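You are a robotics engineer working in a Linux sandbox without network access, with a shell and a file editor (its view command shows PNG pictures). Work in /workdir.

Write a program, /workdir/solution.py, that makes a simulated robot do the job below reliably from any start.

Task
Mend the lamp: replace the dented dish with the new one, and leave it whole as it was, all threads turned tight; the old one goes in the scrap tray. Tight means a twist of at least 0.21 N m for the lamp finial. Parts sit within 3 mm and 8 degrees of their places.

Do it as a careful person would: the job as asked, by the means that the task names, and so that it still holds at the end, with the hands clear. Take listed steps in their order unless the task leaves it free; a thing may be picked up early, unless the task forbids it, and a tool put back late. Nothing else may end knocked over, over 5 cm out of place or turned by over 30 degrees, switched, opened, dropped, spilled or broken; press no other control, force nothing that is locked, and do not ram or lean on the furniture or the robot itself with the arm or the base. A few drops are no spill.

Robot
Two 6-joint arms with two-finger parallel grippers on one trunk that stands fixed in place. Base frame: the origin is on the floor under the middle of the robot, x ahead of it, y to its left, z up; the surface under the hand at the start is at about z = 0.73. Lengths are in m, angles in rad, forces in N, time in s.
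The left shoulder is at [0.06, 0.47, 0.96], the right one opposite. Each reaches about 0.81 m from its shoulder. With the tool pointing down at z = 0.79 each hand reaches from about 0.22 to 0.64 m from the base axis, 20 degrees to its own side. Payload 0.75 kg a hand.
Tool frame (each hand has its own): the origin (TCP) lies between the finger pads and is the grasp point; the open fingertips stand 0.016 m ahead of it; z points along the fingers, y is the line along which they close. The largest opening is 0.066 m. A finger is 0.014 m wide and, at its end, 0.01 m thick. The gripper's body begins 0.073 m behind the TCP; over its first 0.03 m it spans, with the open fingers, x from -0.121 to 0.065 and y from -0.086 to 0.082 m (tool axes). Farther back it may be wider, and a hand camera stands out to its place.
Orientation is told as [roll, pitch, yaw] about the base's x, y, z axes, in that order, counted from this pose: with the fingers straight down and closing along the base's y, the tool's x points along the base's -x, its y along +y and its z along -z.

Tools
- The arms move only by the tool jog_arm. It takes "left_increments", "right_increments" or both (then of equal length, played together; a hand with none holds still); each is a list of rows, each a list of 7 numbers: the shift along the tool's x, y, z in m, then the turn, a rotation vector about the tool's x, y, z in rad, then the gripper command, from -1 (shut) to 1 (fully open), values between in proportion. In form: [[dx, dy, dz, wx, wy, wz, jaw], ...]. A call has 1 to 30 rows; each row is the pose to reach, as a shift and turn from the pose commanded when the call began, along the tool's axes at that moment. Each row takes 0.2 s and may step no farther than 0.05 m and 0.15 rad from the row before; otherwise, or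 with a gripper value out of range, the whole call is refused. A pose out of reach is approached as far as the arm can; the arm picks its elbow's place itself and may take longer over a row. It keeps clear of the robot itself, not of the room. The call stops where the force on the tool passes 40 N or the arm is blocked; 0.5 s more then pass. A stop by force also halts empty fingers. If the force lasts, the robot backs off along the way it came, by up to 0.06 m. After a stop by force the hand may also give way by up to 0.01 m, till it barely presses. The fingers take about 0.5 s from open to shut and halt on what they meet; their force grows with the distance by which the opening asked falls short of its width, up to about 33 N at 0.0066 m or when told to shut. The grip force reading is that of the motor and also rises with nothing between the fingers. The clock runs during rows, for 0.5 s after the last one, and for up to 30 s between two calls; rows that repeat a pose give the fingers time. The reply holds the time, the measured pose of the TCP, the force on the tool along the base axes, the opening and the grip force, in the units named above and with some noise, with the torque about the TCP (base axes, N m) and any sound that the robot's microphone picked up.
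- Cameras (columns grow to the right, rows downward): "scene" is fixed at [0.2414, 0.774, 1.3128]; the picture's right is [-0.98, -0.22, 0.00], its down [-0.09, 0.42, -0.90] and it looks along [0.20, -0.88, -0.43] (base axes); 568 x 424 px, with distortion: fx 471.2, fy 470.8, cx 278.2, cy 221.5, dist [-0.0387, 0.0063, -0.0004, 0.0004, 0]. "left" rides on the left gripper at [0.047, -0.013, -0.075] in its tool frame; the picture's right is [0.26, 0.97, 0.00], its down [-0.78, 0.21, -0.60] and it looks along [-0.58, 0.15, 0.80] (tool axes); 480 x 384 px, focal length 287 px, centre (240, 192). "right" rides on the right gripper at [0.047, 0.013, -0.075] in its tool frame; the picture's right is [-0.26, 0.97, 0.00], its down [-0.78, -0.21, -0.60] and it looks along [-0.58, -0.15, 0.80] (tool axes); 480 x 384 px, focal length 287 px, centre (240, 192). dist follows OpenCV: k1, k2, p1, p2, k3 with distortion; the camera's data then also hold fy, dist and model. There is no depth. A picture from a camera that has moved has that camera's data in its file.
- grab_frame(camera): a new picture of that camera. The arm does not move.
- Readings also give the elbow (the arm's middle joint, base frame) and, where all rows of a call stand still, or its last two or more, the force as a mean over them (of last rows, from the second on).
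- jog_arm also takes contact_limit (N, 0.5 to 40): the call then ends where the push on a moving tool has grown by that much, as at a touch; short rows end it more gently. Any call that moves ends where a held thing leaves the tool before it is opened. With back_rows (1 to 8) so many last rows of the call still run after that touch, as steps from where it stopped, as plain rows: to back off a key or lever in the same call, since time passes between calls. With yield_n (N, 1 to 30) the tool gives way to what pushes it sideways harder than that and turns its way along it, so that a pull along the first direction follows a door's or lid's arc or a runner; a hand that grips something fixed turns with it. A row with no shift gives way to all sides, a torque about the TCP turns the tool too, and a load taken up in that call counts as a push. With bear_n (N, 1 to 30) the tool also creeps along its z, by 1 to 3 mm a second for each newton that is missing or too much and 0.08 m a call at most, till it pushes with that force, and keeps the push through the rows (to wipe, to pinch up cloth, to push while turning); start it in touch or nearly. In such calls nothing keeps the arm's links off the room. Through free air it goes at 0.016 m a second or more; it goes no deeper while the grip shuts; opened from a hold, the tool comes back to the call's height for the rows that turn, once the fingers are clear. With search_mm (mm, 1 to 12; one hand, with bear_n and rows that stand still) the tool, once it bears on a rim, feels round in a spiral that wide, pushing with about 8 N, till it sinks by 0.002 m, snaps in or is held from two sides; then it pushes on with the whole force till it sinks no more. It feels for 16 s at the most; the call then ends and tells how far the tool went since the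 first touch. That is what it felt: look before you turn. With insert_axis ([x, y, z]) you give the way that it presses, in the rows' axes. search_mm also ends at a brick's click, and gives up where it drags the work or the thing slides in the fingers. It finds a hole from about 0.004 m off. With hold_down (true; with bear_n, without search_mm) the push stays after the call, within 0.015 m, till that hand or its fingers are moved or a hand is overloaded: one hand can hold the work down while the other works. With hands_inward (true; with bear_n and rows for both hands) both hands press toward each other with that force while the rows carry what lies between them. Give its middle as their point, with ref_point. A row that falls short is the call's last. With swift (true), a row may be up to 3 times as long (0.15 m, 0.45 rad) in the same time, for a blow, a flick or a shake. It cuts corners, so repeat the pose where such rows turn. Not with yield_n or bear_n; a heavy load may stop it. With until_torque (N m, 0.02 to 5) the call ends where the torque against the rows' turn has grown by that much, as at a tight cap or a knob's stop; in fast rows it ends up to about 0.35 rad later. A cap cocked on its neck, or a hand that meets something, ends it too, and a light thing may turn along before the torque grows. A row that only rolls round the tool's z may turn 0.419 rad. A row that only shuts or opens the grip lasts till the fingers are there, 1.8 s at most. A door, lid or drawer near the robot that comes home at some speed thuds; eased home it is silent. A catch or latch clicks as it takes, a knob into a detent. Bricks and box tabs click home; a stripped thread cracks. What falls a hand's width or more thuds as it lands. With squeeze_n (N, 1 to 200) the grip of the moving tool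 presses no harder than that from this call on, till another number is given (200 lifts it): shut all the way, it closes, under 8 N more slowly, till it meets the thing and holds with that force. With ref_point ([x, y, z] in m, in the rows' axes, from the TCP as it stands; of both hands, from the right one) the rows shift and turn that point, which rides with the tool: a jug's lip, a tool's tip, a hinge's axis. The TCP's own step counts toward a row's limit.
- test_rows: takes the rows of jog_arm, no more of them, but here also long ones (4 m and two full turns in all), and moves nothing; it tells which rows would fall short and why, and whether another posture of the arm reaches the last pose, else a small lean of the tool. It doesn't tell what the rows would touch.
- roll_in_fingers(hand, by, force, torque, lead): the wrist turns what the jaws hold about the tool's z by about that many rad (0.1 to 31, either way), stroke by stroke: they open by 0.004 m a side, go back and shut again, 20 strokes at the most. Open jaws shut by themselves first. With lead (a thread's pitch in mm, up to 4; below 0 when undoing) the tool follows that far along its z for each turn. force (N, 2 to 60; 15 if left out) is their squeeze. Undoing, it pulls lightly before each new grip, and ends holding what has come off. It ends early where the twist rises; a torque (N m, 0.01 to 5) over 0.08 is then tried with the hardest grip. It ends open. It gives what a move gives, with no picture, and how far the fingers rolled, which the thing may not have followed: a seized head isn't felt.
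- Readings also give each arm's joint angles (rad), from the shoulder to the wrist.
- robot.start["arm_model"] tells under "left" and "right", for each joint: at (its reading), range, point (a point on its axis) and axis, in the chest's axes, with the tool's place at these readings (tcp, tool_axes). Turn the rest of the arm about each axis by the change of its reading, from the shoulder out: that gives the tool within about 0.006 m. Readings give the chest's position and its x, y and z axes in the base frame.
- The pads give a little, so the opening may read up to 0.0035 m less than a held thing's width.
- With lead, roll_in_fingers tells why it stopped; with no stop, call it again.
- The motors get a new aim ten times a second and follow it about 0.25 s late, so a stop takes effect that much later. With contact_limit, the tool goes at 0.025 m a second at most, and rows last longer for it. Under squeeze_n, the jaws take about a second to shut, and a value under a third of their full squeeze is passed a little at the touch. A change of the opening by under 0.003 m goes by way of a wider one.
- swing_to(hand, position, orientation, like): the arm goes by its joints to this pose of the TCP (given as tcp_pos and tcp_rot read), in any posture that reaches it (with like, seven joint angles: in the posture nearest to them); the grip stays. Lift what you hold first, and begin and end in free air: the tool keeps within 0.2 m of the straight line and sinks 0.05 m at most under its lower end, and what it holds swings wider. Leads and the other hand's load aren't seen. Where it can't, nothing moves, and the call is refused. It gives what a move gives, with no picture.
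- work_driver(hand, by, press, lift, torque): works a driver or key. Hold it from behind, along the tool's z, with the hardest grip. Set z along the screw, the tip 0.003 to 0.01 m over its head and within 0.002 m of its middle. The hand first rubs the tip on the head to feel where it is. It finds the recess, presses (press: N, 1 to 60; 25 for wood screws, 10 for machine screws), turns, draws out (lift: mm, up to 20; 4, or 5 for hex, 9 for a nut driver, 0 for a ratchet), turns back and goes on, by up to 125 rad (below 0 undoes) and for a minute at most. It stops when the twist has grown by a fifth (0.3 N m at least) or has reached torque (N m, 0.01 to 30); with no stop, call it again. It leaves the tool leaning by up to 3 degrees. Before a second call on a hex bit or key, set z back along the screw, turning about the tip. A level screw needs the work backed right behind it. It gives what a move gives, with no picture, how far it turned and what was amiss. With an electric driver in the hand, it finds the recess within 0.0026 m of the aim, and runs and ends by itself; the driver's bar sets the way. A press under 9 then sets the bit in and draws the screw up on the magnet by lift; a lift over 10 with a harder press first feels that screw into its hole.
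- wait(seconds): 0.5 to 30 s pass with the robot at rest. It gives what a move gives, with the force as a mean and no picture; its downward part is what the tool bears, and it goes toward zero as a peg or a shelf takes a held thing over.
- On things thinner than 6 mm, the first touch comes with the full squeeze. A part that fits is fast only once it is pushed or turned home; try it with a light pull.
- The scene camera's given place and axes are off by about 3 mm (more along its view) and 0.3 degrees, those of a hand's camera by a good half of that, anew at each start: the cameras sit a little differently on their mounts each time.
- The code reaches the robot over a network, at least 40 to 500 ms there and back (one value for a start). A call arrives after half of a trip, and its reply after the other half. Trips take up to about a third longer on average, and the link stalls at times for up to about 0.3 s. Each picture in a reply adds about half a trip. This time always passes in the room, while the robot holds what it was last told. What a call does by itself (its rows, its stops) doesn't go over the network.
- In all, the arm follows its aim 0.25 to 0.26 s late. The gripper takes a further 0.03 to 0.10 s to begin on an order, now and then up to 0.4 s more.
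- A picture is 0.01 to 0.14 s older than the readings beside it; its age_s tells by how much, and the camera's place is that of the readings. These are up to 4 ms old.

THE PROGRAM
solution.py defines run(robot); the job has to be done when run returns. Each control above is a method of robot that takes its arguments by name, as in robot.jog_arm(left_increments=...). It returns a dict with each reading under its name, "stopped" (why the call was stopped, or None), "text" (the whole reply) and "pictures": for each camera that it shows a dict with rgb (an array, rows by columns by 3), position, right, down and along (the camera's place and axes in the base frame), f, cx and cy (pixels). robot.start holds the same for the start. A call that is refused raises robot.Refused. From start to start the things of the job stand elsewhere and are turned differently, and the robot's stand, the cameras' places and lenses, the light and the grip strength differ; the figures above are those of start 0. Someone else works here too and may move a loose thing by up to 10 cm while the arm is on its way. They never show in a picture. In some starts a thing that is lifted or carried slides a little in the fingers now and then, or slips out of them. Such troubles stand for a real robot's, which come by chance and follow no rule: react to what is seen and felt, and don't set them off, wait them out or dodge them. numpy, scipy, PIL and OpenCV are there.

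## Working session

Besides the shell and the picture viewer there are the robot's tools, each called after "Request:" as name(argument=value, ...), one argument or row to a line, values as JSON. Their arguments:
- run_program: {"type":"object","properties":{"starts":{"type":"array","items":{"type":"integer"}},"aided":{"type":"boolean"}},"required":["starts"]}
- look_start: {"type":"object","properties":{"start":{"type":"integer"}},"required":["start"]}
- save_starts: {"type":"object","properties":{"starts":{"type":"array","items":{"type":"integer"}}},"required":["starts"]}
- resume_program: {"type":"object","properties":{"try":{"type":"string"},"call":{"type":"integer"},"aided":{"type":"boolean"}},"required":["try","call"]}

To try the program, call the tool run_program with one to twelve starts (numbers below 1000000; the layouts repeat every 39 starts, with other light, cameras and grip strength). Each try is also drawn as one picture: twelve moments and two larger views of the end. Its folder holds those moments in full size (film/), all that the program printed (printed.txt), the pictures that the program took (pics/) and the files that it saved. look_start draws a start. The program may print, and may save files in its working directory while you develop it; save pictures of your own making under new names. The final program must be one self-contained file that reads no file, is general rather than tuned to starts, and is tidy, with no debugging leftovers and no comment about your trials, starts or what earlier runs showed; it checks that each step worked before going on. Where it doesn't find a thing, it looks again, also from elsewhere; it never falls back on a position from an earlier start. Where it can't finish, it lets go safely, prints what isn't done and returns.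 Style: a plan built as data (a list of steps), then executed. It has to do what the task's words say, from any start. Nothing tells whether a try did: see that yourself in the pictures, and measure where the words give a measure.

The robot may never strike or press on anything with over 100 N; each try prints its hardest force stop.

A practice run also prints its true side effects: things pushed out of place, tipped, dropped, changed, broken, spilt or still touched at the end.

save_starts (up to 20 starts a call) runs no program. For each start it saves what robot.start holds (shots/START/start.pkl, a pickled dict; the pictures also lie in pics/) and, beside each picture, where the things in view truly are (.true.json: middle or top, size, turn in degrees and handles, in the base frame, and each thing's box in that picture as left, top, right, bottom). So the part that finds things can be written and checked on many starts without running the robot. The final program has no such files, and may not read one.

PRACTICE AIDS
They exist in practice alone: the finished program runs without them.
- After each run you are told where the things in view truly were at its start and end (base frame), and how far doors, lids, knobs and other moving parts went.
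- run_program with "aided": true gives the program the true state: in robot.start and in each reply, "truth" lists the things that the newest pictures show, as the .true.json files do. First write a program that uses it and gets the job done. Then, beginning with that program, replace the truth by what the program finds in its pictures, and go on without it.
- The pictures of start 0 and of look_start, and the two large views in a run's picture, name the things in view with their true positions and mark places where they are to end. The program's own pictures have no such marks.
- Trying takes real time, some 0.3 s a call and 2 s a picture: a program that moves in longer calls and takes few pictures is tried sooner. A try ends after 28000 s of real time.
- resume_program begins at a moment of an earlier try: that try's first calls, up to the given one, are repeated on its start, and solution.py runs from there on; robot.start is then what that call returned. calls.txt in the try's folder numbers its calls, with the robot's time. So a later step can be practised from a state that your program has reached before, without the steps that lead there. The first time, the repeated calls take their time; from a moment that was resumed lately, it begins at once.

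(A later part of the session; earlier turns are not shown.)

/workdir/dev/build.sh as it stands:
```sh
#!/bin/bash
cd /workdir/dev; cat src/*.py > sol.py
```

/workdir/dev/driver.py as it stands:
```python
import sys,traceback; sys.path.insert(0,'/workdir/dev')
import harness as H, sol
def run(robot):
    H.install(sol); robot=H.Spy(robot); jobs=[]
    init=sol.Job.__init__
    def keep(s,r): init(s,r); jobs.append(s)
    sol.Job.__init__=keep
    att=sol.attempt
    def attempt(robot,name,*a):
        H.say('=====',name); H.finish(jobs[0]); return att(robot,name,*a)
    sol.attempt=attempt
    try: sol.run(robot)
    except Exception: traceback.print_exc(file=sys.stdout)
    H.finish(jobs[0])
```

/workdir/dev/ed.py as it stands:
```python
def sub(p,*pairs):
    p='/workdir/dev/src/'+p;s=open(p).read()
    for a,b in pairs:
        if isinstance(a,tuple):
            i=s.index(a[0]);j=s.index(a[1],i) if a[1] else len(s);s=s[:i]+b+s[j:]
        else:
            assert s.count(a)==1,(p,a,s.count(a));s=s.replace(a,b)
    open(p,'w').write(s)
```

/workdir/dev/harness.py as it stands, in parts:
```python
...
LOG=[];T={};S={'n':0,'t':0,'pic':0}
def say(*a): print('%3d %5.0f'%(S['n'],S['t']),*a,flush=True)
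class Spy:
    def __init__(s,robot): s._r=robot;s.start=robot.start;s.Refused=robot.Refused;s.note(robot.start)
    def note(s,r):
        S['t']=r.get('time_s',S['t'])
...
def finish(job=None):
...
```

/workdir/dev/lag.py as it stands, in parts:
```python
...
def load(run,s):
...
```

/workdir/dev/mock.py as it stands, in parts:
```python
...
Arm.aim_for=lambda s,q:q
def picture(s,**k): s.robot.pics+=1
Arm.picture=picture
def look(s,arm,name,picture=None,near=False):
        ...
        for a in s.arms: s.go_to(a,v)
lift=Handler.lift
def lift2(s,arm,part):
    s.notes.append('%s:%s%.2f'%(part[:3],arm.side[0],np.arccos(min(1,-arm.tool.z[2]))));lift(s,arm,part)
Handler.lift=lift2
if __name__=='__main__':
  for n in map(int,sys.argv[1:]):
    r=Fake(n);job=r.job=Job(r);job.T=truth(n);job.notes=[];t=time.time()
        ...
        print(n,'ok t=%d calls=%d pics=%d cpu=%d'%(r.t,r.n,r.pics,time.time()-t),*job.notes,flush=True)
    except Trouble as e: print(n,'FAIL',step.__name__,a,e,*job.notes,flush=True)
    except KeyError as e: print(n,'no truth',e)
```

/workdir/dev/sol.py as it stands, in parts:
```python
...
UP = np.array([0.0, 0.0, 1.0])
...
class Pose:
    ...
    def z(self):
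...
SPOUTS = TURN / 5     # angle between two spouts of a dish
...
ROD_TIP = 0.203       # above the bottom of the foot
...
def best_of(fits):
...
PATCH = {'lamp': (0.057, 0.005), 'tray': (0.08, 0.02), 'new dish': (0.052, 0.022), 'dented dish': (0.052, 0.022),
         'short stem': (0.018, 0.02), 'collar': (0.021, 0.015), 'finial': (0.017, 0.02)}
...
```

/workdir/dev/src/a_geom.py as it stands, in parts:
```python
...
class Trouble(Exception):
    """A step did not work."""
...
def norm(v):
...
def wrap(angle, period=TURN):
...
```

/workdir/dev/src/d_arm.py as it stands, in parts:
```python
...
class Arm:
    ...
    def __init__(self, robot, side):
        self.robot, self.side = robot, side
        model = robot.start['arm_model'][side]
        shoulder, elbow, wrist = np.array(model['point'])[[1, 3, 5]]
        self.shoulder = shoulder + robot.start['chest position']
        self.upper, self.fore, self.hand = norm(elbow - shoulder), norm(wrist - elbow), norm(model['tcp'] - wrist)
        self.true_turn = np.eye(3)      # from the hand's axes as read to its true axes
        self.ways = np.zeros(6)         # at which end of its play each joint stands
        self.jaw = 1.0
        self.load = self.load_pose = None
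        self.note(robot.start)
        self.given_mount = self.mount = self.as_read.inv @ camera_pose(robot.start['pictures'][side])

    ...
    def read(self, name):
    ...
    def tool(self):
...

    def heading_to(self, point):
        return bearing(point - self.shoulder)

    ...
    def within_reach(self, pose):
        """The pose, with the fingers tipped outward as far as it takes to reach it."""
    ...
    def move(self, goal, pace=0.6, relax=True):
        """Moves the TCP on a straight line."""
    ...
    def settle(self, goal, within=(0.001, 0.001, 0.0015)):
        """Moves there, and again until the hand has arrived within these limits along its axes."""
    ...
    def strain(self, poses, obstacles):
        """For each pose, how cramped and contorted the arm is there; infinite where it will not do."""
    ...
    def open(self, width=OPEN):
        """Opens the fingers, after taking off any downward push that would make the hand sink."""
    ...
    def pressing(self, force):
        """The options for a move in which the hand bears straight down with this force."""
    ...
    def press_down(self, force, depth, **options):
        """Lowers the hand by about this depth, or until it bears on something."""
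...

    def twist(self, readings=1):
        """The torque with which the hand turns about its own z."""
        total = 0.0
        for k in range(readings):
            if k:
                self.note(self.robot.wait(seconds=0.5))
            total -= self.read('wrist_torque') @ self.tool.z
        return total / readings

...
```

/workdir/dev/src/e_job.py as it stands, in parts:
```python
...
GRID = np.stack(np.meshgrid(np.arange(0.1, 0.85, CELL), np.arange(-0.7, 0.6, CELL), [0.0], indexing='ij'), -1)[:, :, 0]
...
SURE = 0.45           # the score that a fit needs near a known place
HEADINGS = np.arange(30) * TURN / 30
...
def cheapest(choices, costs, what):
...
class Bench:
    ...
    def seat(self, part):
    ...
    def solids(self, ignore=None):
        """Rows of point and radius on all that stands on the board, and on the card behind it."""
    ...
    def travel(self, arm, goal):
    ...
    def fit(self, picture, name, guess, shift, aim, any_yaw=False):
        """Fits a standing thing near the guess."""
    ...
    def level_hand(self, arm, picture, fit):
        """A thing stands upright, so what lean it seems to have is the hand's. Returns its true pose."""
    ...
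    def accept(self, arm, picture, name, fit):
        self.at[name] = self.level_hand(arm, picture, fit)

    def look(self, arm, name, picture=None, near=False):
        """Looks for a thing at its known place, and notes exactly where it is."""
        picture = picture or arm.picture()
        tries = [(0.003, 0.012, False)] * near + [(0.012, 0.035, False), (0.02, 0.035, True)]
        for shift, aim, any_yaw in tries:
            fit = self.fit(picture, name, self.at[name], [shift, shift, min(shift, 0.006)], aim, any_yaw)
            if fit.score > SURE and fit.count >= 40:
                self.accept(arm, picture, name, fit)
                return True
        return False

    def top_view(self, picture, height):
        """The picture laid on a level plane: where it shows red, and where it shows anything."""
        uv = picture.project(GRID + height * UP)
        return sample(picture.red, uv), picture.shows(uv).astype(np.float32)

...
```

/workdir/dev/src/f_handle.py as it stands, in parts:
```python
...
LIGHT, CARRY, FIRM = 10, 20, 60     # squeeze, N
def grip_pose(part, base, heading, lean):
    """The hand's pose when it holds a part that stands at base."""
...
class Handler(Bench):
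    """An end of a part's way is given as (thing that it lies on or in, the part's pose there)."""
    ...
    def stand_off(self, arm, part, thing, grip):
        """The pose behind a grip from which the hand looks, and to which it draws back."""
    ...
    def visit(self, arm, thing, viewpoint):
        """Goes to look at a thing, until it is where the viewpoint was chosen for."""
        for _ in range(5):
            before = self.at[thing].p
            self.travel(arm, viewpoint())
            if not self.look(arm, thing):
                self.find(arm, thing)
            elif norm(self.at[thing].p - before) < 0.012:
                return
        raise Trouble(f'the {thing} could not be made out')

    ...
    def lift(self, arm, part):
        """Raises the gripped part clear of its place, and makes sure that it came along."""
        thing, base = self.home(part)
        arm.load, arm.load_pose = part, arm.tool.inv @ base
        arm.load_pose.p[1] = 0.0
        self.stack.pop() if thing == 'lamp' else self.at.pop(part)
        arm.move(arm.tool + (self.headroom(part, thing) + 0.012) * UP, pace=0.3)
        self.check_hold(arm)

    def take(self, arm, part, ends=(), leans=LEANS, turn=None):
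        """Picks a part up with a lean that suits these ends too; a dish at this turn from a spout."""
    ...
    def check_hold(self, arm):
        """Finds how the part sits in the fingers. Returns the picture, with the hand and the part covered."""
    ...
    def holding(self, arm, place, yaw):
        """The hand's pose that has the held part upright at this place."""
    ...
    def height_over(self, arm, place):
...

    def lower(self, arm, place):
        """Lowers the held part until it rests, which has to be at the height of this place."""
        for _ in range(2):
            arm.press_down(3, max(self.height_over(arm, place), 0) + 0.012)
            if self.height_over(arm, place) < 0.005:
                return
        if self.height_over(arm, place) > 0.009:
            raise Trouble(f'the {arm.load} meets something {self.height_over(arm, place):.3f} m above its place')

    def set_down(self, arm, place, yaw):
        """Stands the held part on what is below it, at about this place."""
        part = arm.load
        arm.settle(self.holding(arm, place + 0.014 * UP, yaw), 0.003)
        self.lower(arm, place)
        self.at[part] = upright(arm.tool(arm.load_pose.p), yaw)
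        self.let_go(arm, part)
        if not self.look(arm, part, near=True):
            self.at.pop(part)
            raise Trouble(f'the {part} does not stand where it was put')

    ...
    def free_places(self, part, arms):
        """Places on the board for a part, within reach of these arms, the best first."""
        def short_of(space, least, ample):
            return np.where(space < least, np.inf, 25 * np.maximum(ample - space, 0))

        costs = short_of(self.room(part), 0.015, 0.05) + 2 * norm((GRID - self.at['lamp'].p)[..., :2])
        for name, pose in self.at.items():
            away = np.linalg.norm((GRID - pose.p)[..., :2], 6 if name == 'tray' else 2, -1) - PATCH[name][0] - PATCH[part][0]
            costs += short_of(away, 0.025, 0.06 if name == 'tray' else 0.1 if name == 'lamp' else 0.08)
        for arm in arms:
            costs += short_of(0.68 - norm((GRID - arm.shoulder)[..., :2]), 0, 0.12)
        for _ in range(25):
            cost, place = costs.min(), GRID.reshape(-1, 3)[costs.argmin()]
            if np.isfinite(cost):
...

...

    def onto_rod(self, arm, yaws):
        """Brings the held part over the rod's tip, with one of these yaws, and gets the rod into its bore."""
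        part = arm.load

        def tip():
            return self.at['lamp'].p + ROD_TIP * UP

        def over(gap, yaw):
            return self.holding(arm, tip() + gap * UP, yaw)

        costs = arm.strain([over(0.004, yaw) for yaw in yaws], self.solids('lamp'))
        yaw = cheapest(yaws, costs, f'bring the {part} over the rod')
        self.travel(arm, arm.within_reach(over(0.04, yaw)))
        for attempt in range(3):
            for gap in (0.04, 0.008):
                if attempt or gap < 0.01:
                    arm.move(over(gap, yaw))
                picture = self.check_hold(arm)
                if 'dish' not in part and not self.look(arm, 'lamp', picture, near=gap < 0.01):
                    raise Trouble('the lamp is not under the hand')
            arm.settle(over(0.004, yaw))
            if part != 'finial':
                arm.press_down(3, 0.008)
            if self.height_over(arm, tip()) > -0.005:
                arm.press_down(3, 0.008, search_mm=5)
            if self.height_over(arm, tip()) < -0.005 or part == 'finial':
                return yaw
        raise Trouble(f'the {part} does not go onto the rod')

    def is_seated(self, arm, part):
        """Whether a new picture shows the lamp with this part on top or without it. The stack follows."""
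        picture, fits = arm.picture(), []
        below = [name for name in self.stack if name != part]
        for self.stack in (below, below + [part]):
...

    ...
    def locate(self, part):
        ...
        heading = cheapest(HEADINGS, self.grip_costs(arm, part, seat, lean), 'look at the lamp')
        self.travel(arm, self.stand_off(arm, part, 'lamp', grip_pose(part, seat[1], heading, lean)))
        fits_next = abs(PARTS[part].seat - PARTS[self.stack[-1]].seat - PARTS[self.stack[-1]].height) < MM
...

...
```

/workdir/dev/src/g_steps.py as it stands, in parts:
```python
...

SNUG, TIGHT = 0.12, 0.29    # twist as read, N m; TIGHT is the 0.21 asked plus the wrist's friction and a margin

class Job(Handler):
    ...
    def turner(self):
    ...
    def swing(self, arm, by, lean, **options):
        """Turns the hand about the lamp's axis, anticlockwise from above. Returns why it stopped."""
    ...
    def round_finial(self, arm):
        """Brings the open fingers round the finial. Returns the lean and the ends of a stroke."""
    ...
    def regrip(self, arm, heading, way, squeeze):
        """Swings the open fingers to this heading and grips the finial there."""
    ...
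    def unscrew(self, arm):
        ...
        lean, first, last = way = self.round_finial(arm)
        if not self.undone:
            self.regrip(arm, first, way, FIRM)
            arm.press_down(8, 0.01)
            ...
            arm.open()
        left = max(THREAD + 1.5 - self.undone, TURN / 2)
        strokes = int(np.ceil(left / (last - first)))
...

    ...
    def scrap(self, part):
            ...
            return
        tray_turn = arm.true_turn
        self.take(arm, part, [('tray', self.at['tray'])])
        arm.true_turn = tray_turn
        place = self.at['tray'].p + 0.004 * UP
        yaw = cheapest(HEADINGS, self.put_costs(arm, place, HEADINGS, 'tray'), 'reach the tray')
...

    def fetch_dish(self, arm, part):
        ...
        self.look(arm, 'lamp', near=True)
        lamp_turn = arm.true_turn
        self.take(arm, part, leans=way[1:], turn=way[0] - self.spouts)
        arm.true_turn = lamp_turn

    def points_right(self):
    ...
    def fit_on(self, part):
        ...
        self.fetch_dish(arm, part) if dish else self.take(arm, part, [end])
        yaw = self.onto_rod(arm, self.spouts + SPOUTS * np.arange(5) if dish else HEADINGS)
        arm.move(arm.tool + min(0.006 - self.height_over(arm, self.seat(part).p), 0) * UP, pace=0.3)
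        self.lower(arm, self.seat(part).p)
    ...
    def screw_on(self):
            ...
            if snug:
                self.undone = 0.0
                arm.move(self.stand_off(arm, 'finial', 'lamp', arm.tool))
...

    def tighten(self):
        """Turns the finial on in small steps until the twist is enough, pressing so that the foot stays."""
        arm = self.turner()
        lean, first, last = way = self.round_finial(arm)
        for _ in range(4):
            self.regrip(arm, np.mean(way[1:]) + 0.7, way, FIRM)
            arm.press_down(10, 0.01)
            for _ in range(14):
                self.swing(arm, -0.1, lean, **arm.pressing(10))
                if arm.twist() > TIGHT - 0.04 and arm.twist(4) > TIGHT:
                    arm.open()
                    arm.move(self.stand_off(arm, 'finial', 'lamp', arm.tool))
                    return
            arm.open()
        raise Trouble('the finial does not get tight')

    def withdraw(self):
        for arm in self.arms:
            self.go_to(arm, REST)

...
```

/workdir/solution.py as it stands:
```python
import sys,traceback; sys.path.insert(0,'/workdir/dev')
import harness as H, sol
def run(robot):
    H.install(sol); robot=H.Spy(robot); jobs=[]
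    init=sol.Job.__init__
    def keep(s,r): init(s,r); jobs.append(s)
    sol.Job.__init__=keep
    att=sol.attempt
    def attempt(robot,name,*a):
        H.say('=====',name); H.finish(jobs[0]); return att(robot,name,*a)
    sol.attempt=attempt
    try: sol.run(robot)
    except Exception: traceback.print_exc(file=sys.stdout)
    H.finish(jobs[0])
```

View /workdir/dev/s.png

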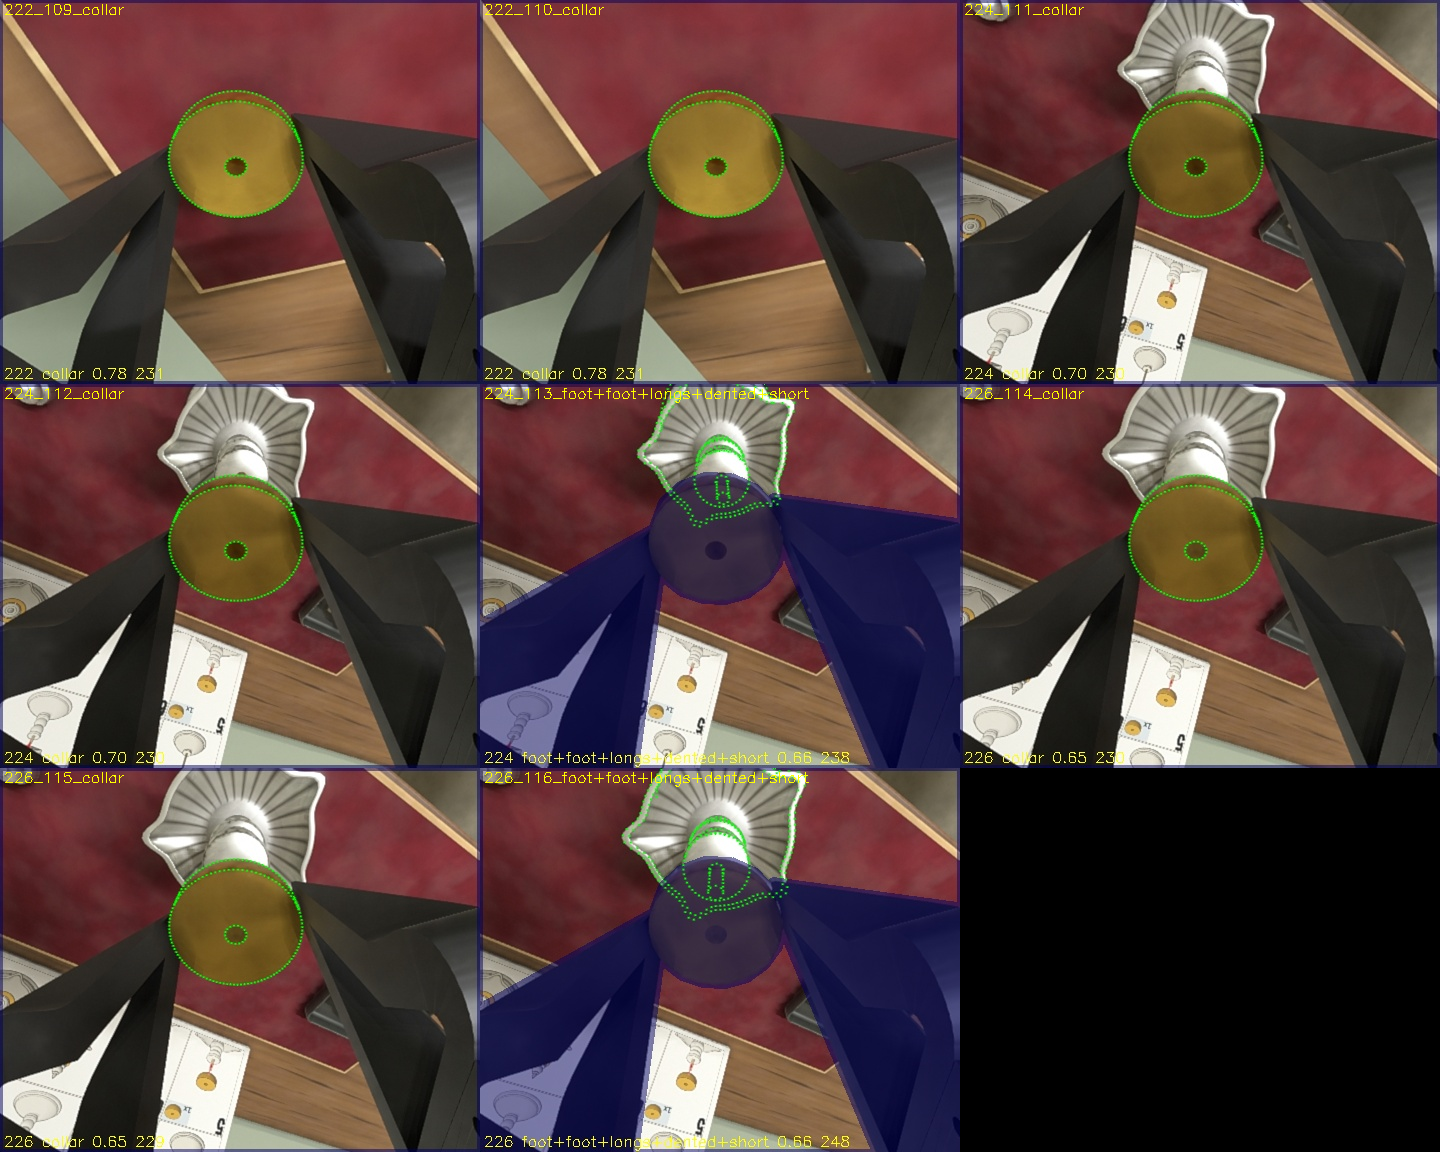

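```bash
cd /workdir/dev; cat > /tmp/e3.py <<'EOF'
from ed import sub
sub('d_arm.py',
("        self.ways = np.zeros(6)         # at which","        self.turns = {}                 # the same, as last seen at each thing\n        self.ways = np.zeros(6)         # at which"),
("    def heading_to(self, point):",'''    def recall(self, thing):
        """The hand's error changes with the posture, so a return to a thing goes by what was seen there."""
        self.true_turn = self.turns.get(thing, self.true_turn)

    def heading_to(self, point):'''))
sub('e_job.py',
("        self.at[name] = self.level_hand(arm, picture, fit)\n","        self.at[name] = self.level_hand(arm, picture, fit)\n        arm.turns[name] = arm.true_turn\n"),
(("        picture = picture or arm.picture()\n        tries","    def top_view"),
'''        picture, fits = picture or arm.picture(), []
        for shift, aim, any_yaw in [(0.003, 0.012, False)] * near + [(0.012, 0.035, False), (0.02, 0.035, True)]:
            fits.append(self.fit(picture, name, self.at[name], [shift, shift, min(shift, 0.006)], aim, any_yaw))
            if fits[-1].score > SURE and fits[-1].count >= 40:
                break
        else:
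            fits = [fit for fit in fits if fit.score > 0.36 and fit.merit > 40]
        if fits:
            self.accept(arm, picture, name, best_of(fits))
        return bool(fits)

'''))
sub('f_handle.py',
("        for _ in range(5):\n            before = self.at[thing].p\n","        arm.recall(thing)\n        for _ in range(5):\n            before = self.at[thing].p\n"),
("        self.stack.pop() if thing == 'lamp' else self.at.pop(part)\n",
"""        if thing == 'lamp':
            self.yaws.setdefault(self.stack.pop(), base.yaw)
        else:
            del self.at[part]
"""),
(("    def lower(self","    def set_down"),
'''    def lower(self, arm, place):
        """Lowers the held part until it rests, which has to be at about the height of this place."""
        for _ in range(2):
            arm.press_down(3, max(self.height_over(arm, place), 0) + 0.014)
            if self.height_over(arm, place) < 0.004:
                break
        if abs(self.height_over(arm, place)) > 0.01:
            raise Trouble(f'the {arm.load} ends {self.height_over(arm, place):.3f} m above its place')

'''),
(("    def onto_rod(self","    def is_seated"),
'''    def onto_rod(self, arm, yaws):
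        """Brings the held part over the rod's tip, with the first of these yaws that suits the arm, and gets
        the rod into its bore. The hand first stands a little aside, where its camera sees the rod."""
        part = arm.load
        arm.recall('lamp')

        def tip():
            return self.at['lamp'].p + ROD_TIP * UP

        def over(gap, yaw):
            return self.holding(arm, tip() + gap * UP, yaw)

        costs = arm.strain([over(0.004, yaw) for yaw in yaws], self.solids('lamp')) + 0.2 * np.arange(len(yaws))
        yaw = cheapest(yaws, costs, f'bring the {part} over the rod')
        for attempt in range(3):
            view = over(0.028, yaw)
            view = arm.within_reach(view + -0.02 * ('dish' not in part) * view.R[:, 0] * [1, 1, 0])
            if attempt:
                arm.move(arm.tool + 0.02 * UP)
            self.travel(arm, view)
            picture = self.check_hold(arm)
            if 'dish' not in part and not self.look(arm, 'lamp', picture, near=True):
                raise Trouble('the lamp is not under the hand')
            arm.move(over(0.014, yaw))
            arm.settle(over(0.005, yaw), (0.001, 0.001, 0.002))
            arm.press_down(3, 0.01)
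            if self.height_over(arm, tip()) > -0.005:
                arm.press_down(3, 0.008, search_mm=3 if part == 'finial' else 5)
            if self.height_over(arm, tip()) < -0.005 or part == 'finial':
                return yaw
        raise Trouble(f'the {part} does not go onto the rod')

'''),
("        for arm in arms:\n            costs += short_of(0.68","""        if 'dish' not in part:
            costs += 5 * np.maximum(0.12 - np.abs(GRID[..., 1]), 0)     # the middle stays free for a hand-over
        for arm in arms:
            costs += short_of(0.68"""),
("        self.travel(arm, self.stand_off(arm, part, 'lamp', grip_pose(part, seat[1], heading, lean)))","        arm.recall('lamp')\n        self.travel(arm, self.stand_off(arm, part, 'lamp', grip_pose(part, seat[1], heading, lean)))"),
)
sub('e_job.py',("        self.undone = 0.0 ","        self.yaws = {}                                # how each part was turned on the lamp\n        self.undone = 0.0 "))
sub('g_steps.py',
("SNUG, TIGHT = 0.12, 0.29    # twist as read, N m; TIGHT is the 0.21 asked plus the wrist's friction and a margin",
 "# Twist as read, N m. TIGHT is the 0.21 asked plus the wrist's friction and noise; the pads slip at about AMPLE.\nSNUG, TIGHT, AMPLE = 0.12, 0.255, 0.31"),
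(("        if not self.undone:\n","        left = max"),
'''        for _ in range(3 * (not self.undone)):
            self.regrip(arm, first, way, FIRM)
            arm.press_down(8, 0.01)
            self.swing(arm, 1.2, lean, **arm.pressing(8))
            self.undone = 1.2 * (arm.twist() > -1.5 * SNUG)
            arm.open()
            if self.undone:
                break
        if not self.undone:
            raise Trouble('the finial does not come loose')
'''),
("""        tray_turn = arm.true_turn
        self.take(arm, part, [('tray', self.at['tray'])])
        arm.true_turn = tray_turn
""","""        self.take(arm, part, [('tray', self.at['tray'])])
        arm.recall('tray')
"""),
("""        lamp_turn = arm.true_turn
""",""),
("""        arm.true_turn = lamp_turn
""",""),
("        yaw = self.onto_rod(arm, self.spouts + SPOUTS * np.arange(5) if dish else HEADINGS)\n",
 "        turns = np.array(sorted(wrap(HEADINGS), key=abs))\n        yaw = self.onto_rod(arm, self.spouts + turns[np.abs(wrap(turns, SPOUTS)) < 0.01] if dish else self.yaws[part] + turns)\n"),
(("    def tighten(self","    def withdraw"),
'''    def tighten(self):
        """Turns the finial on in small steps, pressing so that the foot stays, until the twist is ample or
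        stays high enough while the pads slip."""
        arm = self.turner()
        lean, first, last = way = self.round_finial(arm)
        for press in (9, 15, 5, 12):
            self.regrip(arm, np.mean(way[1:]) + 0.5, way, FIRM)
            arm.press_down(press, 0.01)
            twists = [0.0, 0.0]
            while len(twists) < 9 and np.mean(twists[-3:]) < AMPLE:
                self.swing(arm, -0.12, lean, **arm.pressing(press))
                twists.append(arm.twist())
            arm.open()
            if np.mean(twists[-3:]) > AMPLE or np.mean(twists[-5:]) > TIGHT:
                arm.move(self.stand_off(arm, 'finial', 'lamp', arm.tool))
                return
        raise Trouble('the finial does not get tight')

'''))
sub('d_arm.py',(("    def twist(self","    def picture("),'''    def twist(self):
        """The torque with which the hand turns about its own z."""
        return -self.read('wrist_torque') @ self.tool.z

'''))
EOF
PYTHONPATH=. python /tmp/e3.py; bash build.sh; cd ..; sed -i "s/except Trouble as e: print(n,'FAIL',step.__name__,a,e,\*job.notes,flush=True)/except Trouble as e: print(n,'FAIL',step.__name__,a,e,*job.notes,{k:v.p[:2] for k,v in job.at.items()},flush=True)/" dev/mock.py; (OMP_NUM_THREADS=1 python dev/mock.py 22 & OMP_NUM_THREADS=1 python dev/mock.py 35; wait)
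```

```text
22 FAIL scrap ['dented dish'] there is no way to put the dented dish down fin:r0.20 col:r0.20 sho:r0.20 den:r0.20 {'lamp': array([ 0.51, -0.11]), 'tray': array([0.46, 0.23]), 'new dish': array([ 0.34, -0.24]), 'finial': array([ 0.52, -0.31]), 'collar': array([0.34, 0.02]), 'short stem': array([ 0.31, -0.1 ])}
35 FAIL scrap ['dented dish'] there is no way to put the dented dish down fin:r0.00 col:r0.00 sho:r0.00 den:r0.00 {'lamp': array([ 0.47, -0.15]), 'tray': array([0.46, 0.19]), 'new dish': array([ 0.34, -0.33]), 'finial': array([ 0.5 , -0.34]), 'collar': array([0.34, 0.02]), 'short stem': array([ 0.31, -0.12])}
```

```bash
cd /workdir/dev; PYTHONPATH=. python - <<'EOF'
from ed import sub
sub('f_handle.py',("costs += 5 * np.maximum(0.12 - np.abs(GRID[..., 1]), 0)     # the middle stays free for a hand-over","costs += 30 * np.maximum(0.1 - np.abs(GRID[..., 1]), 0)     # the middle stays free for a hand-over"))
s=open('mock.py').read()
s=s.replace("lift=Handler.lift\n","""lift=Handler.lift
sd=Handler.set_down
def sd2(s,arm,place,yaw):
    s.notes.append('[%.2f %.2f gap %d]'%(*place[:2],1000*min(norm((place-p.p)[:2])-PATCH[n][0]-PATCH[arm.load][0] for n,p in s.at.items())));sd(s,arm,place,yaw)
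Handler.set_down=sd2
""")
open('mock.py','w').write(s)
EOF
bash build.sh; cd ..; time (OMP_NUM_THREADS=1 python dev/mock.py 22 1 3 5 7 9 11 13 15 17 19 & OMP_NUM_THREADS=1 python dev/mock.py 35 2 4 6 10 12 14 16 18 20 ; wait)
```

```text
22 ok t=971 calls=327 pics=98 cpu=51 fin:r0.20 [0.52 -0.31 gap 122] col:r0.20 [0.34 -0.10 gap 70] sho:r0.20 [0.42 -0.36 gap 75] den:r0.20 [0.37 0.04 gap 70] den:l0.00 [0.46 0.23 gap -132] new:r0.20 sho:r0.20 col:r0.40 fin:r0.20
35 ok t=548 calls=198 pics=64 cpu=51 fin:r0.00 [0.50 -0.34 gap 83] col:r0.00 [0.31 -0.08 gap 98] sho:r0.00 [0.31 -0.19 gap 71] den:r0.00 [0.37 0.01 gap 28] den:l0.00 [0.46 0.19 gap -132] new:r0.00 sho:r0.00 col:r0.00 fin:r0.00
2 ok t=501 calls=184 pics=59 cpu=49 fin:l0.00 [0.24 -0.07 gap 116] col:l0.00 [0.21 0.35 gap 53] sho:l0.00 [0.12 0.32 gap 51] den:l0.00 [0.35 0.31 gap -132] new:r0.40 sho:l0.00 col:l0.00 fin:l0.00
1 ok t=954 calls=321 pics=93 cpu=51 fin:l0.12 [0.27 0.20 gap 61] col:l0.10 [0.26 0.31 gap 60] sho:l0.10 [0.19 0.17 gap 50] den:l0.10 [0.41 0.26 gap -132] new:r0.40 sho:l0.10 col:l0.10 fin:l0.12
4 ok t=485 calls=180 pics=59 cpu=37 fin:r0.00 [0.46 -0.20 gap 82] col:r0.00 [0.52 -0.29 gap 70] sho:r0.00 [0.50 -0.10 gap 79] den:l0.20 [0.46 0.27 gap -132] new:r0.00 sho:r0.00 col:r0.00 fin:r0.00
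3 ok t=500 calls=182 pics=59 cpu=39 fin:r0.00 [0.28 -0.28 gap 59] col:r0.00 [0.51 -0.24 gap 75] sho:r0.00 [0.51 -0.12 gap 77] den:l0.50 [0.42 0.25 gap -132] new:r0.00 sho:r0.00 col:r0.10 fin:r0.00
6 ok t=493 calls=182 pics=59 cpu=38 fin:r0.00 [0.48 -0.22 gap 82] col:r0.00 [0.52 -0.31 gap 65] sho:r0.00 [0.52 -0.15 gap 45] den:l0.30 [0.46 0.26 gap -132] new:r0.00 sho:r0.10 col:r0.00 fin:r0.00
5 ok t=491 calls=182 pics=59 cpu=41 fin:r0.00 [0.36 -0.47 gap 80] col:r0.00 [0.29 -0.38 gap 78] sho:r0.00 [0.47 -0.49 gap 71] den:r0.40 [0.41 0.09 gap -132] new:r0.00 sho:r0.00 col:r0.00 fin:r0.00
10 ok t=509 calls=185 pics=59 cpu=40 fin:r0.00 [0.50 -0.32 gap 82] col:r0.00 [0.53 -0.23 gap 52] sho:r0.00 [0.49 -0.40 gap 50] den:l0.60 [0.46 0.24 gap -132] new:r0.00 sho:r0.00 col:r0.00 fin:r0.00
7 ok t=492 calls=181 pics=59 cpu=44 fin:r0.00 [0.29 -0.27 gap 80] col:r0.10 [0.38 -0.36 gap 80] sho:r0.10 [0.26 -0.15 gap 90] den:l0.40 [0.42 0.20 gap -132] new:r0.10 sho:r0.10 col:r0.10 fin:r0.00
12 ok t=517 calls=185 pics=59 cpu=41 fin:r0.00 [0.39 -0.45 gap 81] col:r0.00 [0.35 -0.25 gap 81] sho:r0.00 [0.50 -0.47 gap 75] den:l0.80 [0.47 0.10 gap -132] new:r0.00 sho:r0.00 col:r0.00 fin:r0.00
9 ok t=497 calls=181 pics=59 cpu=36 fin:r0.00 [0.40 -0.35 gap 84] col:r0.00 [0.51 -0.39 gap 80] sho:r0.00 [0.33 -0.44 gap 79] den:l0.70 [0.47 0.15 gap -132] new:r0.00 sho:r0.00 col:r0.00 fin:r0.00
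14 ok t=501 calls=183 pics=59 cpu=37 fin:r0.00 [0.46 -0.34 gap 80] col:r0.00 [0.35 -0.39 gap 80] sho:r0.00 [0.54 -0.42 gap 78] den:l0.80 [0.46 0.17 gap -132] new:r0.00 sho:r0.00 col:r0.00 fin:r0.00
11 ok t=952 calls=320 pics=93 cpu=44 fin:l0.12 [0.32 0.26 gap 52] col:l0.20 [0.28 0.19 gap 45] sho:l0.20 [0.26 0.10 gap 47] den:l0.20 [0.47 0.23 gap -132] new:r0.50 sho:l0.10 col:l0.20 fin:l0.12
16 ok t=941 calls=319 pics=93 cpu=39 fin:r0.28 [0.47 -0.17 gap 83] col:r0.30 [0.50 -0.28 gap 80] sho:r0.30 [0.38 -0.28 gap 81] den:l0.20 [0.42 0.21 gap -132] new:l0.50 sho:r0.20 col:r0.20 fin:r0.28
13 ok t=511 calls=184 pics=59 cpu=44 fin:r0.00 [0.39 -0.39 gap 82] col:r0.00 [0.25 -0.14 gap 86] sho:r0.00 [0.25 -0.33 gap 80] den:l0.40 [0.37 0.15 gap -132] new:r0.00 sho:r0.00 col:r0.00 fin:r0.00
18 ok t=947 calls=317 pics=93 cpu=43 fin:r0.12 [0.49 -0.15 gap 120] col:r0.20 [0.51 -0.30 gap 82] sho:r0.20 [0.33 -0.18 gap 48] den:l0.10 [0.47 0.25 gap -132] new:r0.10 sho:r0.10 col:r0.20 fin:r0.12
15 ok t=489 calls=180 pics=59 cpu=43 fin:r0.00 [0.48 -0.20 gap 83] col:r0.00 [0.34 -0.25 gap 80] sho:r0.00 [0.31 -0.39 gap 80] den:l0.20 [0.47 0.21 gap -132] new:r0.00 sho:r0.00 col:r0.00 fin:r0.00
20 ok t=513 calls=187 pics=59 cpu=40 fin:r0.00 [0.24 -0.20 gap 107] col:r0.00 [0.24 -0.10 gap 67] sho:r0.00 [0.23 -0.37 gap 78] den:l0.70 [0.37 0.20 gap -132] new:r0.00 sho:r0.00 col:r0.00 fin:r0.00
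17 ok t=939 calls=315 pics=93 cpu=43 fin:l0.12 [0.30 0.18 gap 103] col:l0.10 [0.31 0.30 gap 44] sho:l0.10 [0.29 0.10 gap 45] den:l0.10 [0.46 0.31 gap -132] new:l0.60 sho:l0.10 col:l0.10 fin:l0.12
19 ok t=504 calls=184 pics=59 cpu=44 fin:r0.00 [0.24 -0.20 gap 78] col:r0.10 [0.41 -0.19 gap 65] sho:r0.10 [0.21 -0.10 gap 74] den:l0.20 [0.37 0.20 gap -132] new:r0.00 sho:r0.10 col:r0.00 fin:r0.00
real	8m5.622s
user	12m57.505s
sys	0m32.497s
```

```bash
cd /workdir/dev; python - <<'EOF'
s=open('harness.py').read()
s=s.replace("def say(*a): print('%3d %5.0f'%(S['n'],S['t']),*a,flush=True)","OUT=[]\ndef say(*a):\n    if not OUT: OUT.append(open('dev.txt','a'))\n    print('%3d %5.0f'%(S['n'],S['t']),*a,flush=True,file=OUT[0])")
s+='''
def save_state(job):
    os.makedirs('state',exist_ok=True)
    keep=[(a,a.robot,a.reply) for a in job.arms]
    for a in job.arms: a.robot=None;a.reply={k:v for k,v in a.reply.items() if k!='pictures'}
    pickle.dump(job,open('state/%03d.pkl'%S['n'],'wb'))
    for a,r,rep in keep: a.robot=r;a.reply=rep
def load_state(path,robot):
    job=pickle.load(open(path,'rb'))
    for a in job.arms: a.robot=robot
    return job
'''
open('harness.py','w').write(s)
s=open('driver.py').read()
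s=s.replace("H.finish(jobs[0]); return att(robot,name,*a)","H.finish(jobs[0]); H.save_state(jobs[0]); return att(robot,name,*a)")
s=s.replace("    try: sol.run(robot)","    sol.print=lambda *a:(H.say('PRINT',*a),print(H.S['n'],*a))\n    try: sol.run(robot)")
open('driver.py','w').write(s)
EOF
cp driver.py ../solution.py
```

```text
(no output)
```

Request:
run_program(
  starts=[3,8,22,35,2,5,12,9],
  aided=true,
)

```text
start 3: the program ran to its end; ended at 842 s after 378 calls; force stops 0; side effects: none; picture: runs/022_start3/film.png
truly, at the start (base frame, m): lamp foot middle [0.359, -0.101, 0.847], turned -91.0 degrees; long stem middle [0.359, -0.101, 0.818], turned -91.0 degrees; dish middle [0.398, -0.337, 0.765], turned -44.0 degrees; short stem middle [0.359, -0.101, 0.905], turned -91.0 degrees; lotus collar middle [0.359, -0.101, 0.932], turned -91.0 degrees; lamp finial middle [0.359, -0.101, 0.967], turned -91.0 degrees; dented dish middle [0.359, -0.101, 0.867], turned -91.0 degrees; scrap tray top [0.417, 0.249, 0.749], turned -90.0 degrees; red work board middle [0.402, -0.026, 0.737], turned -90.0 degrees; scrap tray middle [0.417, 0.249, 0.757], turned -90.0 degrees
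truly, at the end (base frame, m): lamp foot middle [0.362, -0.099, 0.847], turned -88.0 degrees; long stem middle [0.362, -0.1, 0.818], turned -89.0 degrees; dish middle [0.362, -0.1, 0.867], turned -161.0 degrees; short stem middle [0.362, -0.099, 0.905], turned -83.0 degrees; lotus collar middle [0.362, -0.099, 0.932], turned -87.0 degrees; lamp finial middle [0.362, -0.099, 0.967], turned -39.0 degrees; dented dish middle [0.417, 0.247, 0.769], turned 163.0 degrees; scrap tray top [0.417, 0.249, 0.749], turned -90.0 degrees; scrap tray middle [0.417, 0.249, 0.757], turned -90.0 degrees
215 Could not put on the short stem: the lamp is not under the hand
378 The lamp is mended.

start 8: the program ran to its end; ended at 1657 s after 742 calls; force stops 0; side effects: none; picture: runs/022_start8/film.png
truly, at the start (base frame, m): lamp foot middle [0.483, -0.105, 0.847], turned -90.0 degrees; long stem middle [0.483, -0.105, 0.818], turned -90.0 degrees; dish middle [0.366, -0.29, 0.765], turned -134.0 degrees; short stem middle [0.483, -0.105, 0.905], turned -90.0 degrees; lotus collar middle [0.483, -0.105, 0.932], turned -90.0 degrees; lamp finial middle [0.483, -0.105, 0.967], turned -90.0 degrees; dented dish middle [0.483, -0.105, 0.867], turned -90.0 degrees; scrap tray top [0.417, 0.249, 0.749], turned -90.0 degrees; red work board middle [0.402, -0.026, 0.737], turned -90.0 degrees; scrap tray middle [0.417, 0.249, 0.757], turned -90.0 degrees
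truly, at the end (base frame, m): lamp foot middle [0.441, 0.036, 0.847], turned -172.0 degrees; dish middle [0.442, 0.036, 0.867], turned 44.0 degrees; short stem middle [0.442, 0.036, 0.905], turned -172.0 degrees; lotus collar middle [0.442, 0.036, 0.932], turned -172.0 degrees; lamp finial middle [0.441, 0.036, 0.967], turned -69.0 degrees; dented dish middle [0.414, 0.254, 0.769], turned -178.0 degrees; scrap tray top [0.417, 0.249, 0.749], turned -90.0 degrees; scrap tray middle [0.417, 0.249, 0.757], turned -90.0 degrees
547 Could not tighten the finial: the finial is not between the fingers
598 Could not tighten the finial: the finial is not between the fingers
660 Could not tighten the finial: the None slipped out of the fingers
712 Could not tighten the finial: the finial is not between the fingers
742 The lamp is mended.

start 22: the program ran to its end; ended at 1658 s after 704 calls; force stops 0; side effects: none; picture: runs/022_start22/film.png
truly, at the start (base frame, m): lamp foot middle [0.514, -0.106, 0.847], turned -146.0 degrees; long stem middle [0.514, -0.106, 0.818], turned -146.0 degrees; dish middle [0.336, -0.243, 0.765], turned 159.0 degrees; short stem middle [0.514, -0.106, 0.905], turned -146.0 degrees; lotus collar middle [0.514, -0.106, 0.932], turned -146.0 degrees; lamp finial middle [0.514, -0.106, 0.967], turned -146.0 degrees; dented dish middle [0.514, -0.106, 0.867], turned -146.0 degrees; scrap tray top [0.456, 0.234, 0.749], turned -89.0 degrees; red work board middle [0.444, -0.041, 0.737], turned -89.0 degrees; scrap tray middle [0.456, 0.234, 0.757], turned -89.0 degrees
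truly, at the end (base frame, m): lamp foot middle [0.495, -0.101, 0.847], turned -121.0 degrees; long stem middle [0.495, -0.101, 0.818], turned -121.0 degrees; dish middle [0.495, -0.101, 0.867], turned 166.0 degrees; short stem middle [0.495, -0.101, 0.905], turned 169.0 degrees; dented dish middle [0.455, 0.231, 0.769], turned 126.0 degrees; scrap tray top [0.456, 0.235, 0.749], turned -89.0 degrees
247 Could not unscrew the finial: the finial slipped out of the fingers
704 The lamp is mended.

start 35: the program ran to its end; ended at 619 s after 273 calls; force stops 0; side effects: none; picture: runs/022_start35/film.png
truly, at the start (base frame, m): lamp foot middle [0.474, -0.146, 0.847], turned -82.0 degrees; long stem middle [0.474, -0.146, 0.818], turned -82.0 degrees; dish middle [0.343, -0.329, 0.765], turned 22.0 degrees; short stem middle [0.474, -0.146, 0.905], turned -82.0 degrees; lotus collar middle [0.474, -0.146, 0.932], turned -82.0 degrees; lamp finial middle [0.474, -0.146, 0.967], turned -82.0 degrees; dented dish middle [0.474, -0.146, 0.867], turned -82.0 degrees; scrap tray top [0.462, 0.186, 0.749], turned -90.0 degrees; scrap tray middle [0.462, 0.186, 0.757], turned -90.0 degrees; red work board middle [0.448, -0.089, 0.737], turned -90.0 degrees
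truly, at the end (base frame, m): lamp foot middle [0.465, -0.145, 0.847], turned -71.0 degrees; long stem middle [0.464, -0.145, 0.818], turned -71.0 degrees; dish middle [0.342, -0.328, 0.765], turned 22.0 degrees; short stem middle [0.366, -0.411, 0.763], turned -116.0 degrees; lotus collar middle [0.3, -0.099, 0.754], turned 49.0 degrees; lamp finial middle [0.479, -0.341, 0.771], turned 169.0 degrees; dented dish middle [0.548, -0.252, 0.765], turned -34.0 degrees; scrap tray top [0.462, 0.186, 0.749], turned -90.0 degrees; red work board middle [0.448, -0.089, 0.737], turned -90.0 degrees; leaflet middle [0.75, -0.072, 0.863], turned -89.0 degrees
174 Could not lay the dented dish in the tray: there is no way to put the dented dish down
200 Could not lay the dented dish in the tray: there is no way to put the dented dish down
224 Could not lay the dented dish in the tray: there is no way to put the dented dish down
248 Could not lay the dented dish in the tray: there is no way to put the dented dish down
270 Could not lay the dented dish in the tray: there is no way to put the dented dish down
273 Could not let go: the dented dish slipped out of the fingers
273 Not done: lay the dented dish in the tray; put on the new dish; put on the short stem; put on the collar; screw on the finial; tighten the finial; take the hands away

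start 2: the program ran to its end; ended at 685 s after 290 calls; force stops 0; side effects: none; picture: runs/022_start2/film.png
truly, at the start (base frame, m): lamp foot middle [0.306, 0.107, 0.847], turned -101.0 degrees; long stem middle [0.306, 0.107, 0.818], turned -101.0 degrees; dish middle [0.395, -0.204, 0.765], turned 179.0 degrees; short stem middle [0.306, 0.107, 0.905], turned -101.0 degrees; lotus collar middle [0.306, 0.107, 0.932], turned -101.0 degrees; lamp finial middle [0.306, 0.107, 0.967], turned -101.0 degrees; dented dish middle [0.306, 0.107, 0.867], turned -101.0 degrees; scrap tray top [0.355, 0.31, 0.749], turned -89.0 degrees; red work board middle [0.343, 0.035, 0.737], turned -89.0 degrees; scrap tray middle [0.355, 0.31, 0.757], turned -89.0 degrees
truly, at the end (base frame, m): lamp foot middle [0.306, 0.106, 0.847], turned -100.0 degrees; dish middle [0.395, -0.204, 0.765], turned 179.0 degrees; short stem middle [0.463, 0.182, 0.763], turned -32.0 degrees; lotus collar middle [0.259, -0.073, 0.754], turned -129.0 degrees; lamp finial middle [0.483, 0.096, 0.771], turned 143.0 degrees; dented dish middle [0.354, 0.312, 0.769], turned -68.0 degrees; scrap tray top [0.355, 0.31, 0.749], turned -89.0 degrees; scrap tray middle [0.355, 0.31, 0.757], turned -89.0 degrees
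169 Could not put on the new dish: the lamp could not be made out
198 Could not put on the new dish: the lamp could not be made out
227 Could not put on the new dish: the lamp could not be made out
256 Could not put on the new dish: the lamp could not be made out
285 Could not put on the new dish: the lamp could not be made out
290 Not done: put on the new dish; put on the short stem; put on the collar; screw on the finial; tighten the finial; take the hands away

start 5: the program ran to its end; ended at 821 s after 330 calls; force stops 0; side effects: none; picture: runs/022_start5/film.png
truly, at the start (base frame, m): lamp foot middle [0.332, -0.145, 0.847], turned -130.0 degrees; long stem middle [0.332, -0.145, 0.818], turned -130.0 degrees; dish middle [0.431, -0.344, 0.765], turned -108.0 degrees; short stem middle [0.332, -0.145, 0.905], turned -130.0 degrees; lotus collar middle [0.332, -0.145, 0.932], turned -130.0 degrees; lamp finial middle [0.332, -0.145, 0.967], turned -130.0 degrees; dented dish middle [0.332, -0.145, 0.867], turned -130.0 degrees; scrap tray top [0.406, 0.085, 0.749], turned -89.0 degrees; scrap tray middle [0.406, 0.085, 0.757], turned -89.0 degrees; red work board middle [0.395, -0.19, 0.737], turned -89.0 degrees; leaflet middle [0.707, -0.17, 0.863], turned -88.0 degrees
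truly, at the end (base frame, m): lamp foot middle [0.336, -0.132, 0.847], turned -140.0 degrees; long stem middle [0.336, -0.132, 0.818], turned -140.0 degrees; dish middle [0.336, -0.132, 0.867], turned 76.0 degrees; short stem middle [0.336, -0.132, 0.905], turned -140.0 degrees; lotus collar middle [0.336, -0.132, 0.932], turned -141.0 degrees; lamp finial middle [0.336, -0.132, 0.967], turned -86.0 degrees; dented dish middle [0.402, 0.088, 0.769], turned -128.0 degrees; scrap tray top [0.406, 0.085, 0.749], turned -89.0 degrees
133 Could not lay the dented dish in the tray: there is no way to reach the tray
330 The lamp is mended.

start 12: the program ran to its end; ended at 800 s after 322 calls; force stops 0; side effects: none; picture: runs/022_start12/film.png
truly, at the start (base frame, m): lamp foot middle [0.452, -0.11, 0.847], turned -138.0 degrees; long stem middle [0.452, -0.11, 0.818], turned -138.0 degrees; dish middle [0.476, -0.331, 0.765], turned 8.0 degrees; short stem middle [0.452, -0.11, 0.905], turned -138.0 degrees; lotus collar middle [0.452, -0.11, 0.932], turned -138.0 degrees; lamp finial middle [0.452, -0.11, 0.967], turned -138.0 degrees; dented dish middle [0.452, -0.11, 0.867], turned -138.0 degrees; scrap tray top [0.467, 0.099, 0.749], turned -90.0 degrees; scrap tray middle [0.467, 0.099, 0.757], turned -90.0 degrees; red work board middle [0.452, -0.176, 0.737], turned -90.0 degrees
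truly, at the end (base frame, m): lamp foot middle [0.453, -0.108, 0.847], turned -138.0 degrees; long stem middle [0.453, -0.109, 0.818], turned -138.0 degrees; dish middle [0.454, -0.109, 0.867], turned 150.0 degrees; short stem middle [0.453, -0.109, 0.905], turned -141.0 degrees; lotus collar middle [0.453, -0.109, 0.932], turned -139.0 degrees; lamp finial middle [0.453, -0.108, 0.967], turned -78.0 degrees; dented dish middle [0.464, 0.094, 0.769], turned 153.0 degrees; scrap tray top [0.467, 0.099, 0.749], turned -90.0 degrees
322 The lamp is mended.

start 9: the program ran to its end; ended at 437 s after 206 calls; force stops 0; side effects: none; picture: runs/022_start9/film.png
truly, at the start (base frame, m): lamp foot middle [0.341, -0.151, 0.847], turned -81.0 degrees; long stem middle [0.341, -0.151, 0.818], turned -81.0 degrees; dish middle [0.501, -0.239, 0.765], turned 35.0 degrees; short stem middle [0.341, -0.151, 0.905], turned -81.0 degrees; lotus collar middle [0.341, -0.151, 0.932], turned -81.0 degrees; lamp finial middle [0.341, -0.151, 0.967], turned -81.0 degrees; dented dish middle [0.341, -0.151, 0.867], turned -81.0 degrees; scrap tray top [0.467, 0.149, 0.749], turned -90.0 degrees; scrap tray middle [0.467, 0.149, 0.757], turned -90.0 degrees; red work board middle [0.452, -0.126, 0.737], turned -90.0 degrees
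truly, at the end (base frame, m): lamp foot middle [0.342, -0.149, 0.847], turned -77.0 degrees; long stem middle [0.342, -0.149, 0.818], turned -77.0 degrees; dish middle [0.502, -0.239, 0.765], turned 35.0 degrees; short stem middle [0.342, -0.149, 0.905], turned -77.0 degrees; lotus collar middle [0.48, -0.236, 0.775], turned -101.0 degrees; lamp finial middle [0.372, -0.345, 0.771], turned 169.0 degrees; dented dish middle [0.342, -0.149, 0.867], turned -77.0 degrees; scrap tray top [0.467, 0.149, 0.749], turned -90.0 degrees
101 Could not take off the collar: the collar slipped out of the fingers
127 Could not take off the collar: the collar is nowhere to be seen
152 Could not take off the collar: the collar is nowhere to be seen
177 Could not take off the collar: the collar is nowhere to be seen
202 Could not take off the collar: the collar is nowhere to be seen
206 Not done: take off the collar; take off the short stem; lay the dented dish in the tray; put on the new dish; put on the short stem; put on the collar; screw on the finial; tighten the finial; take the hands away
```

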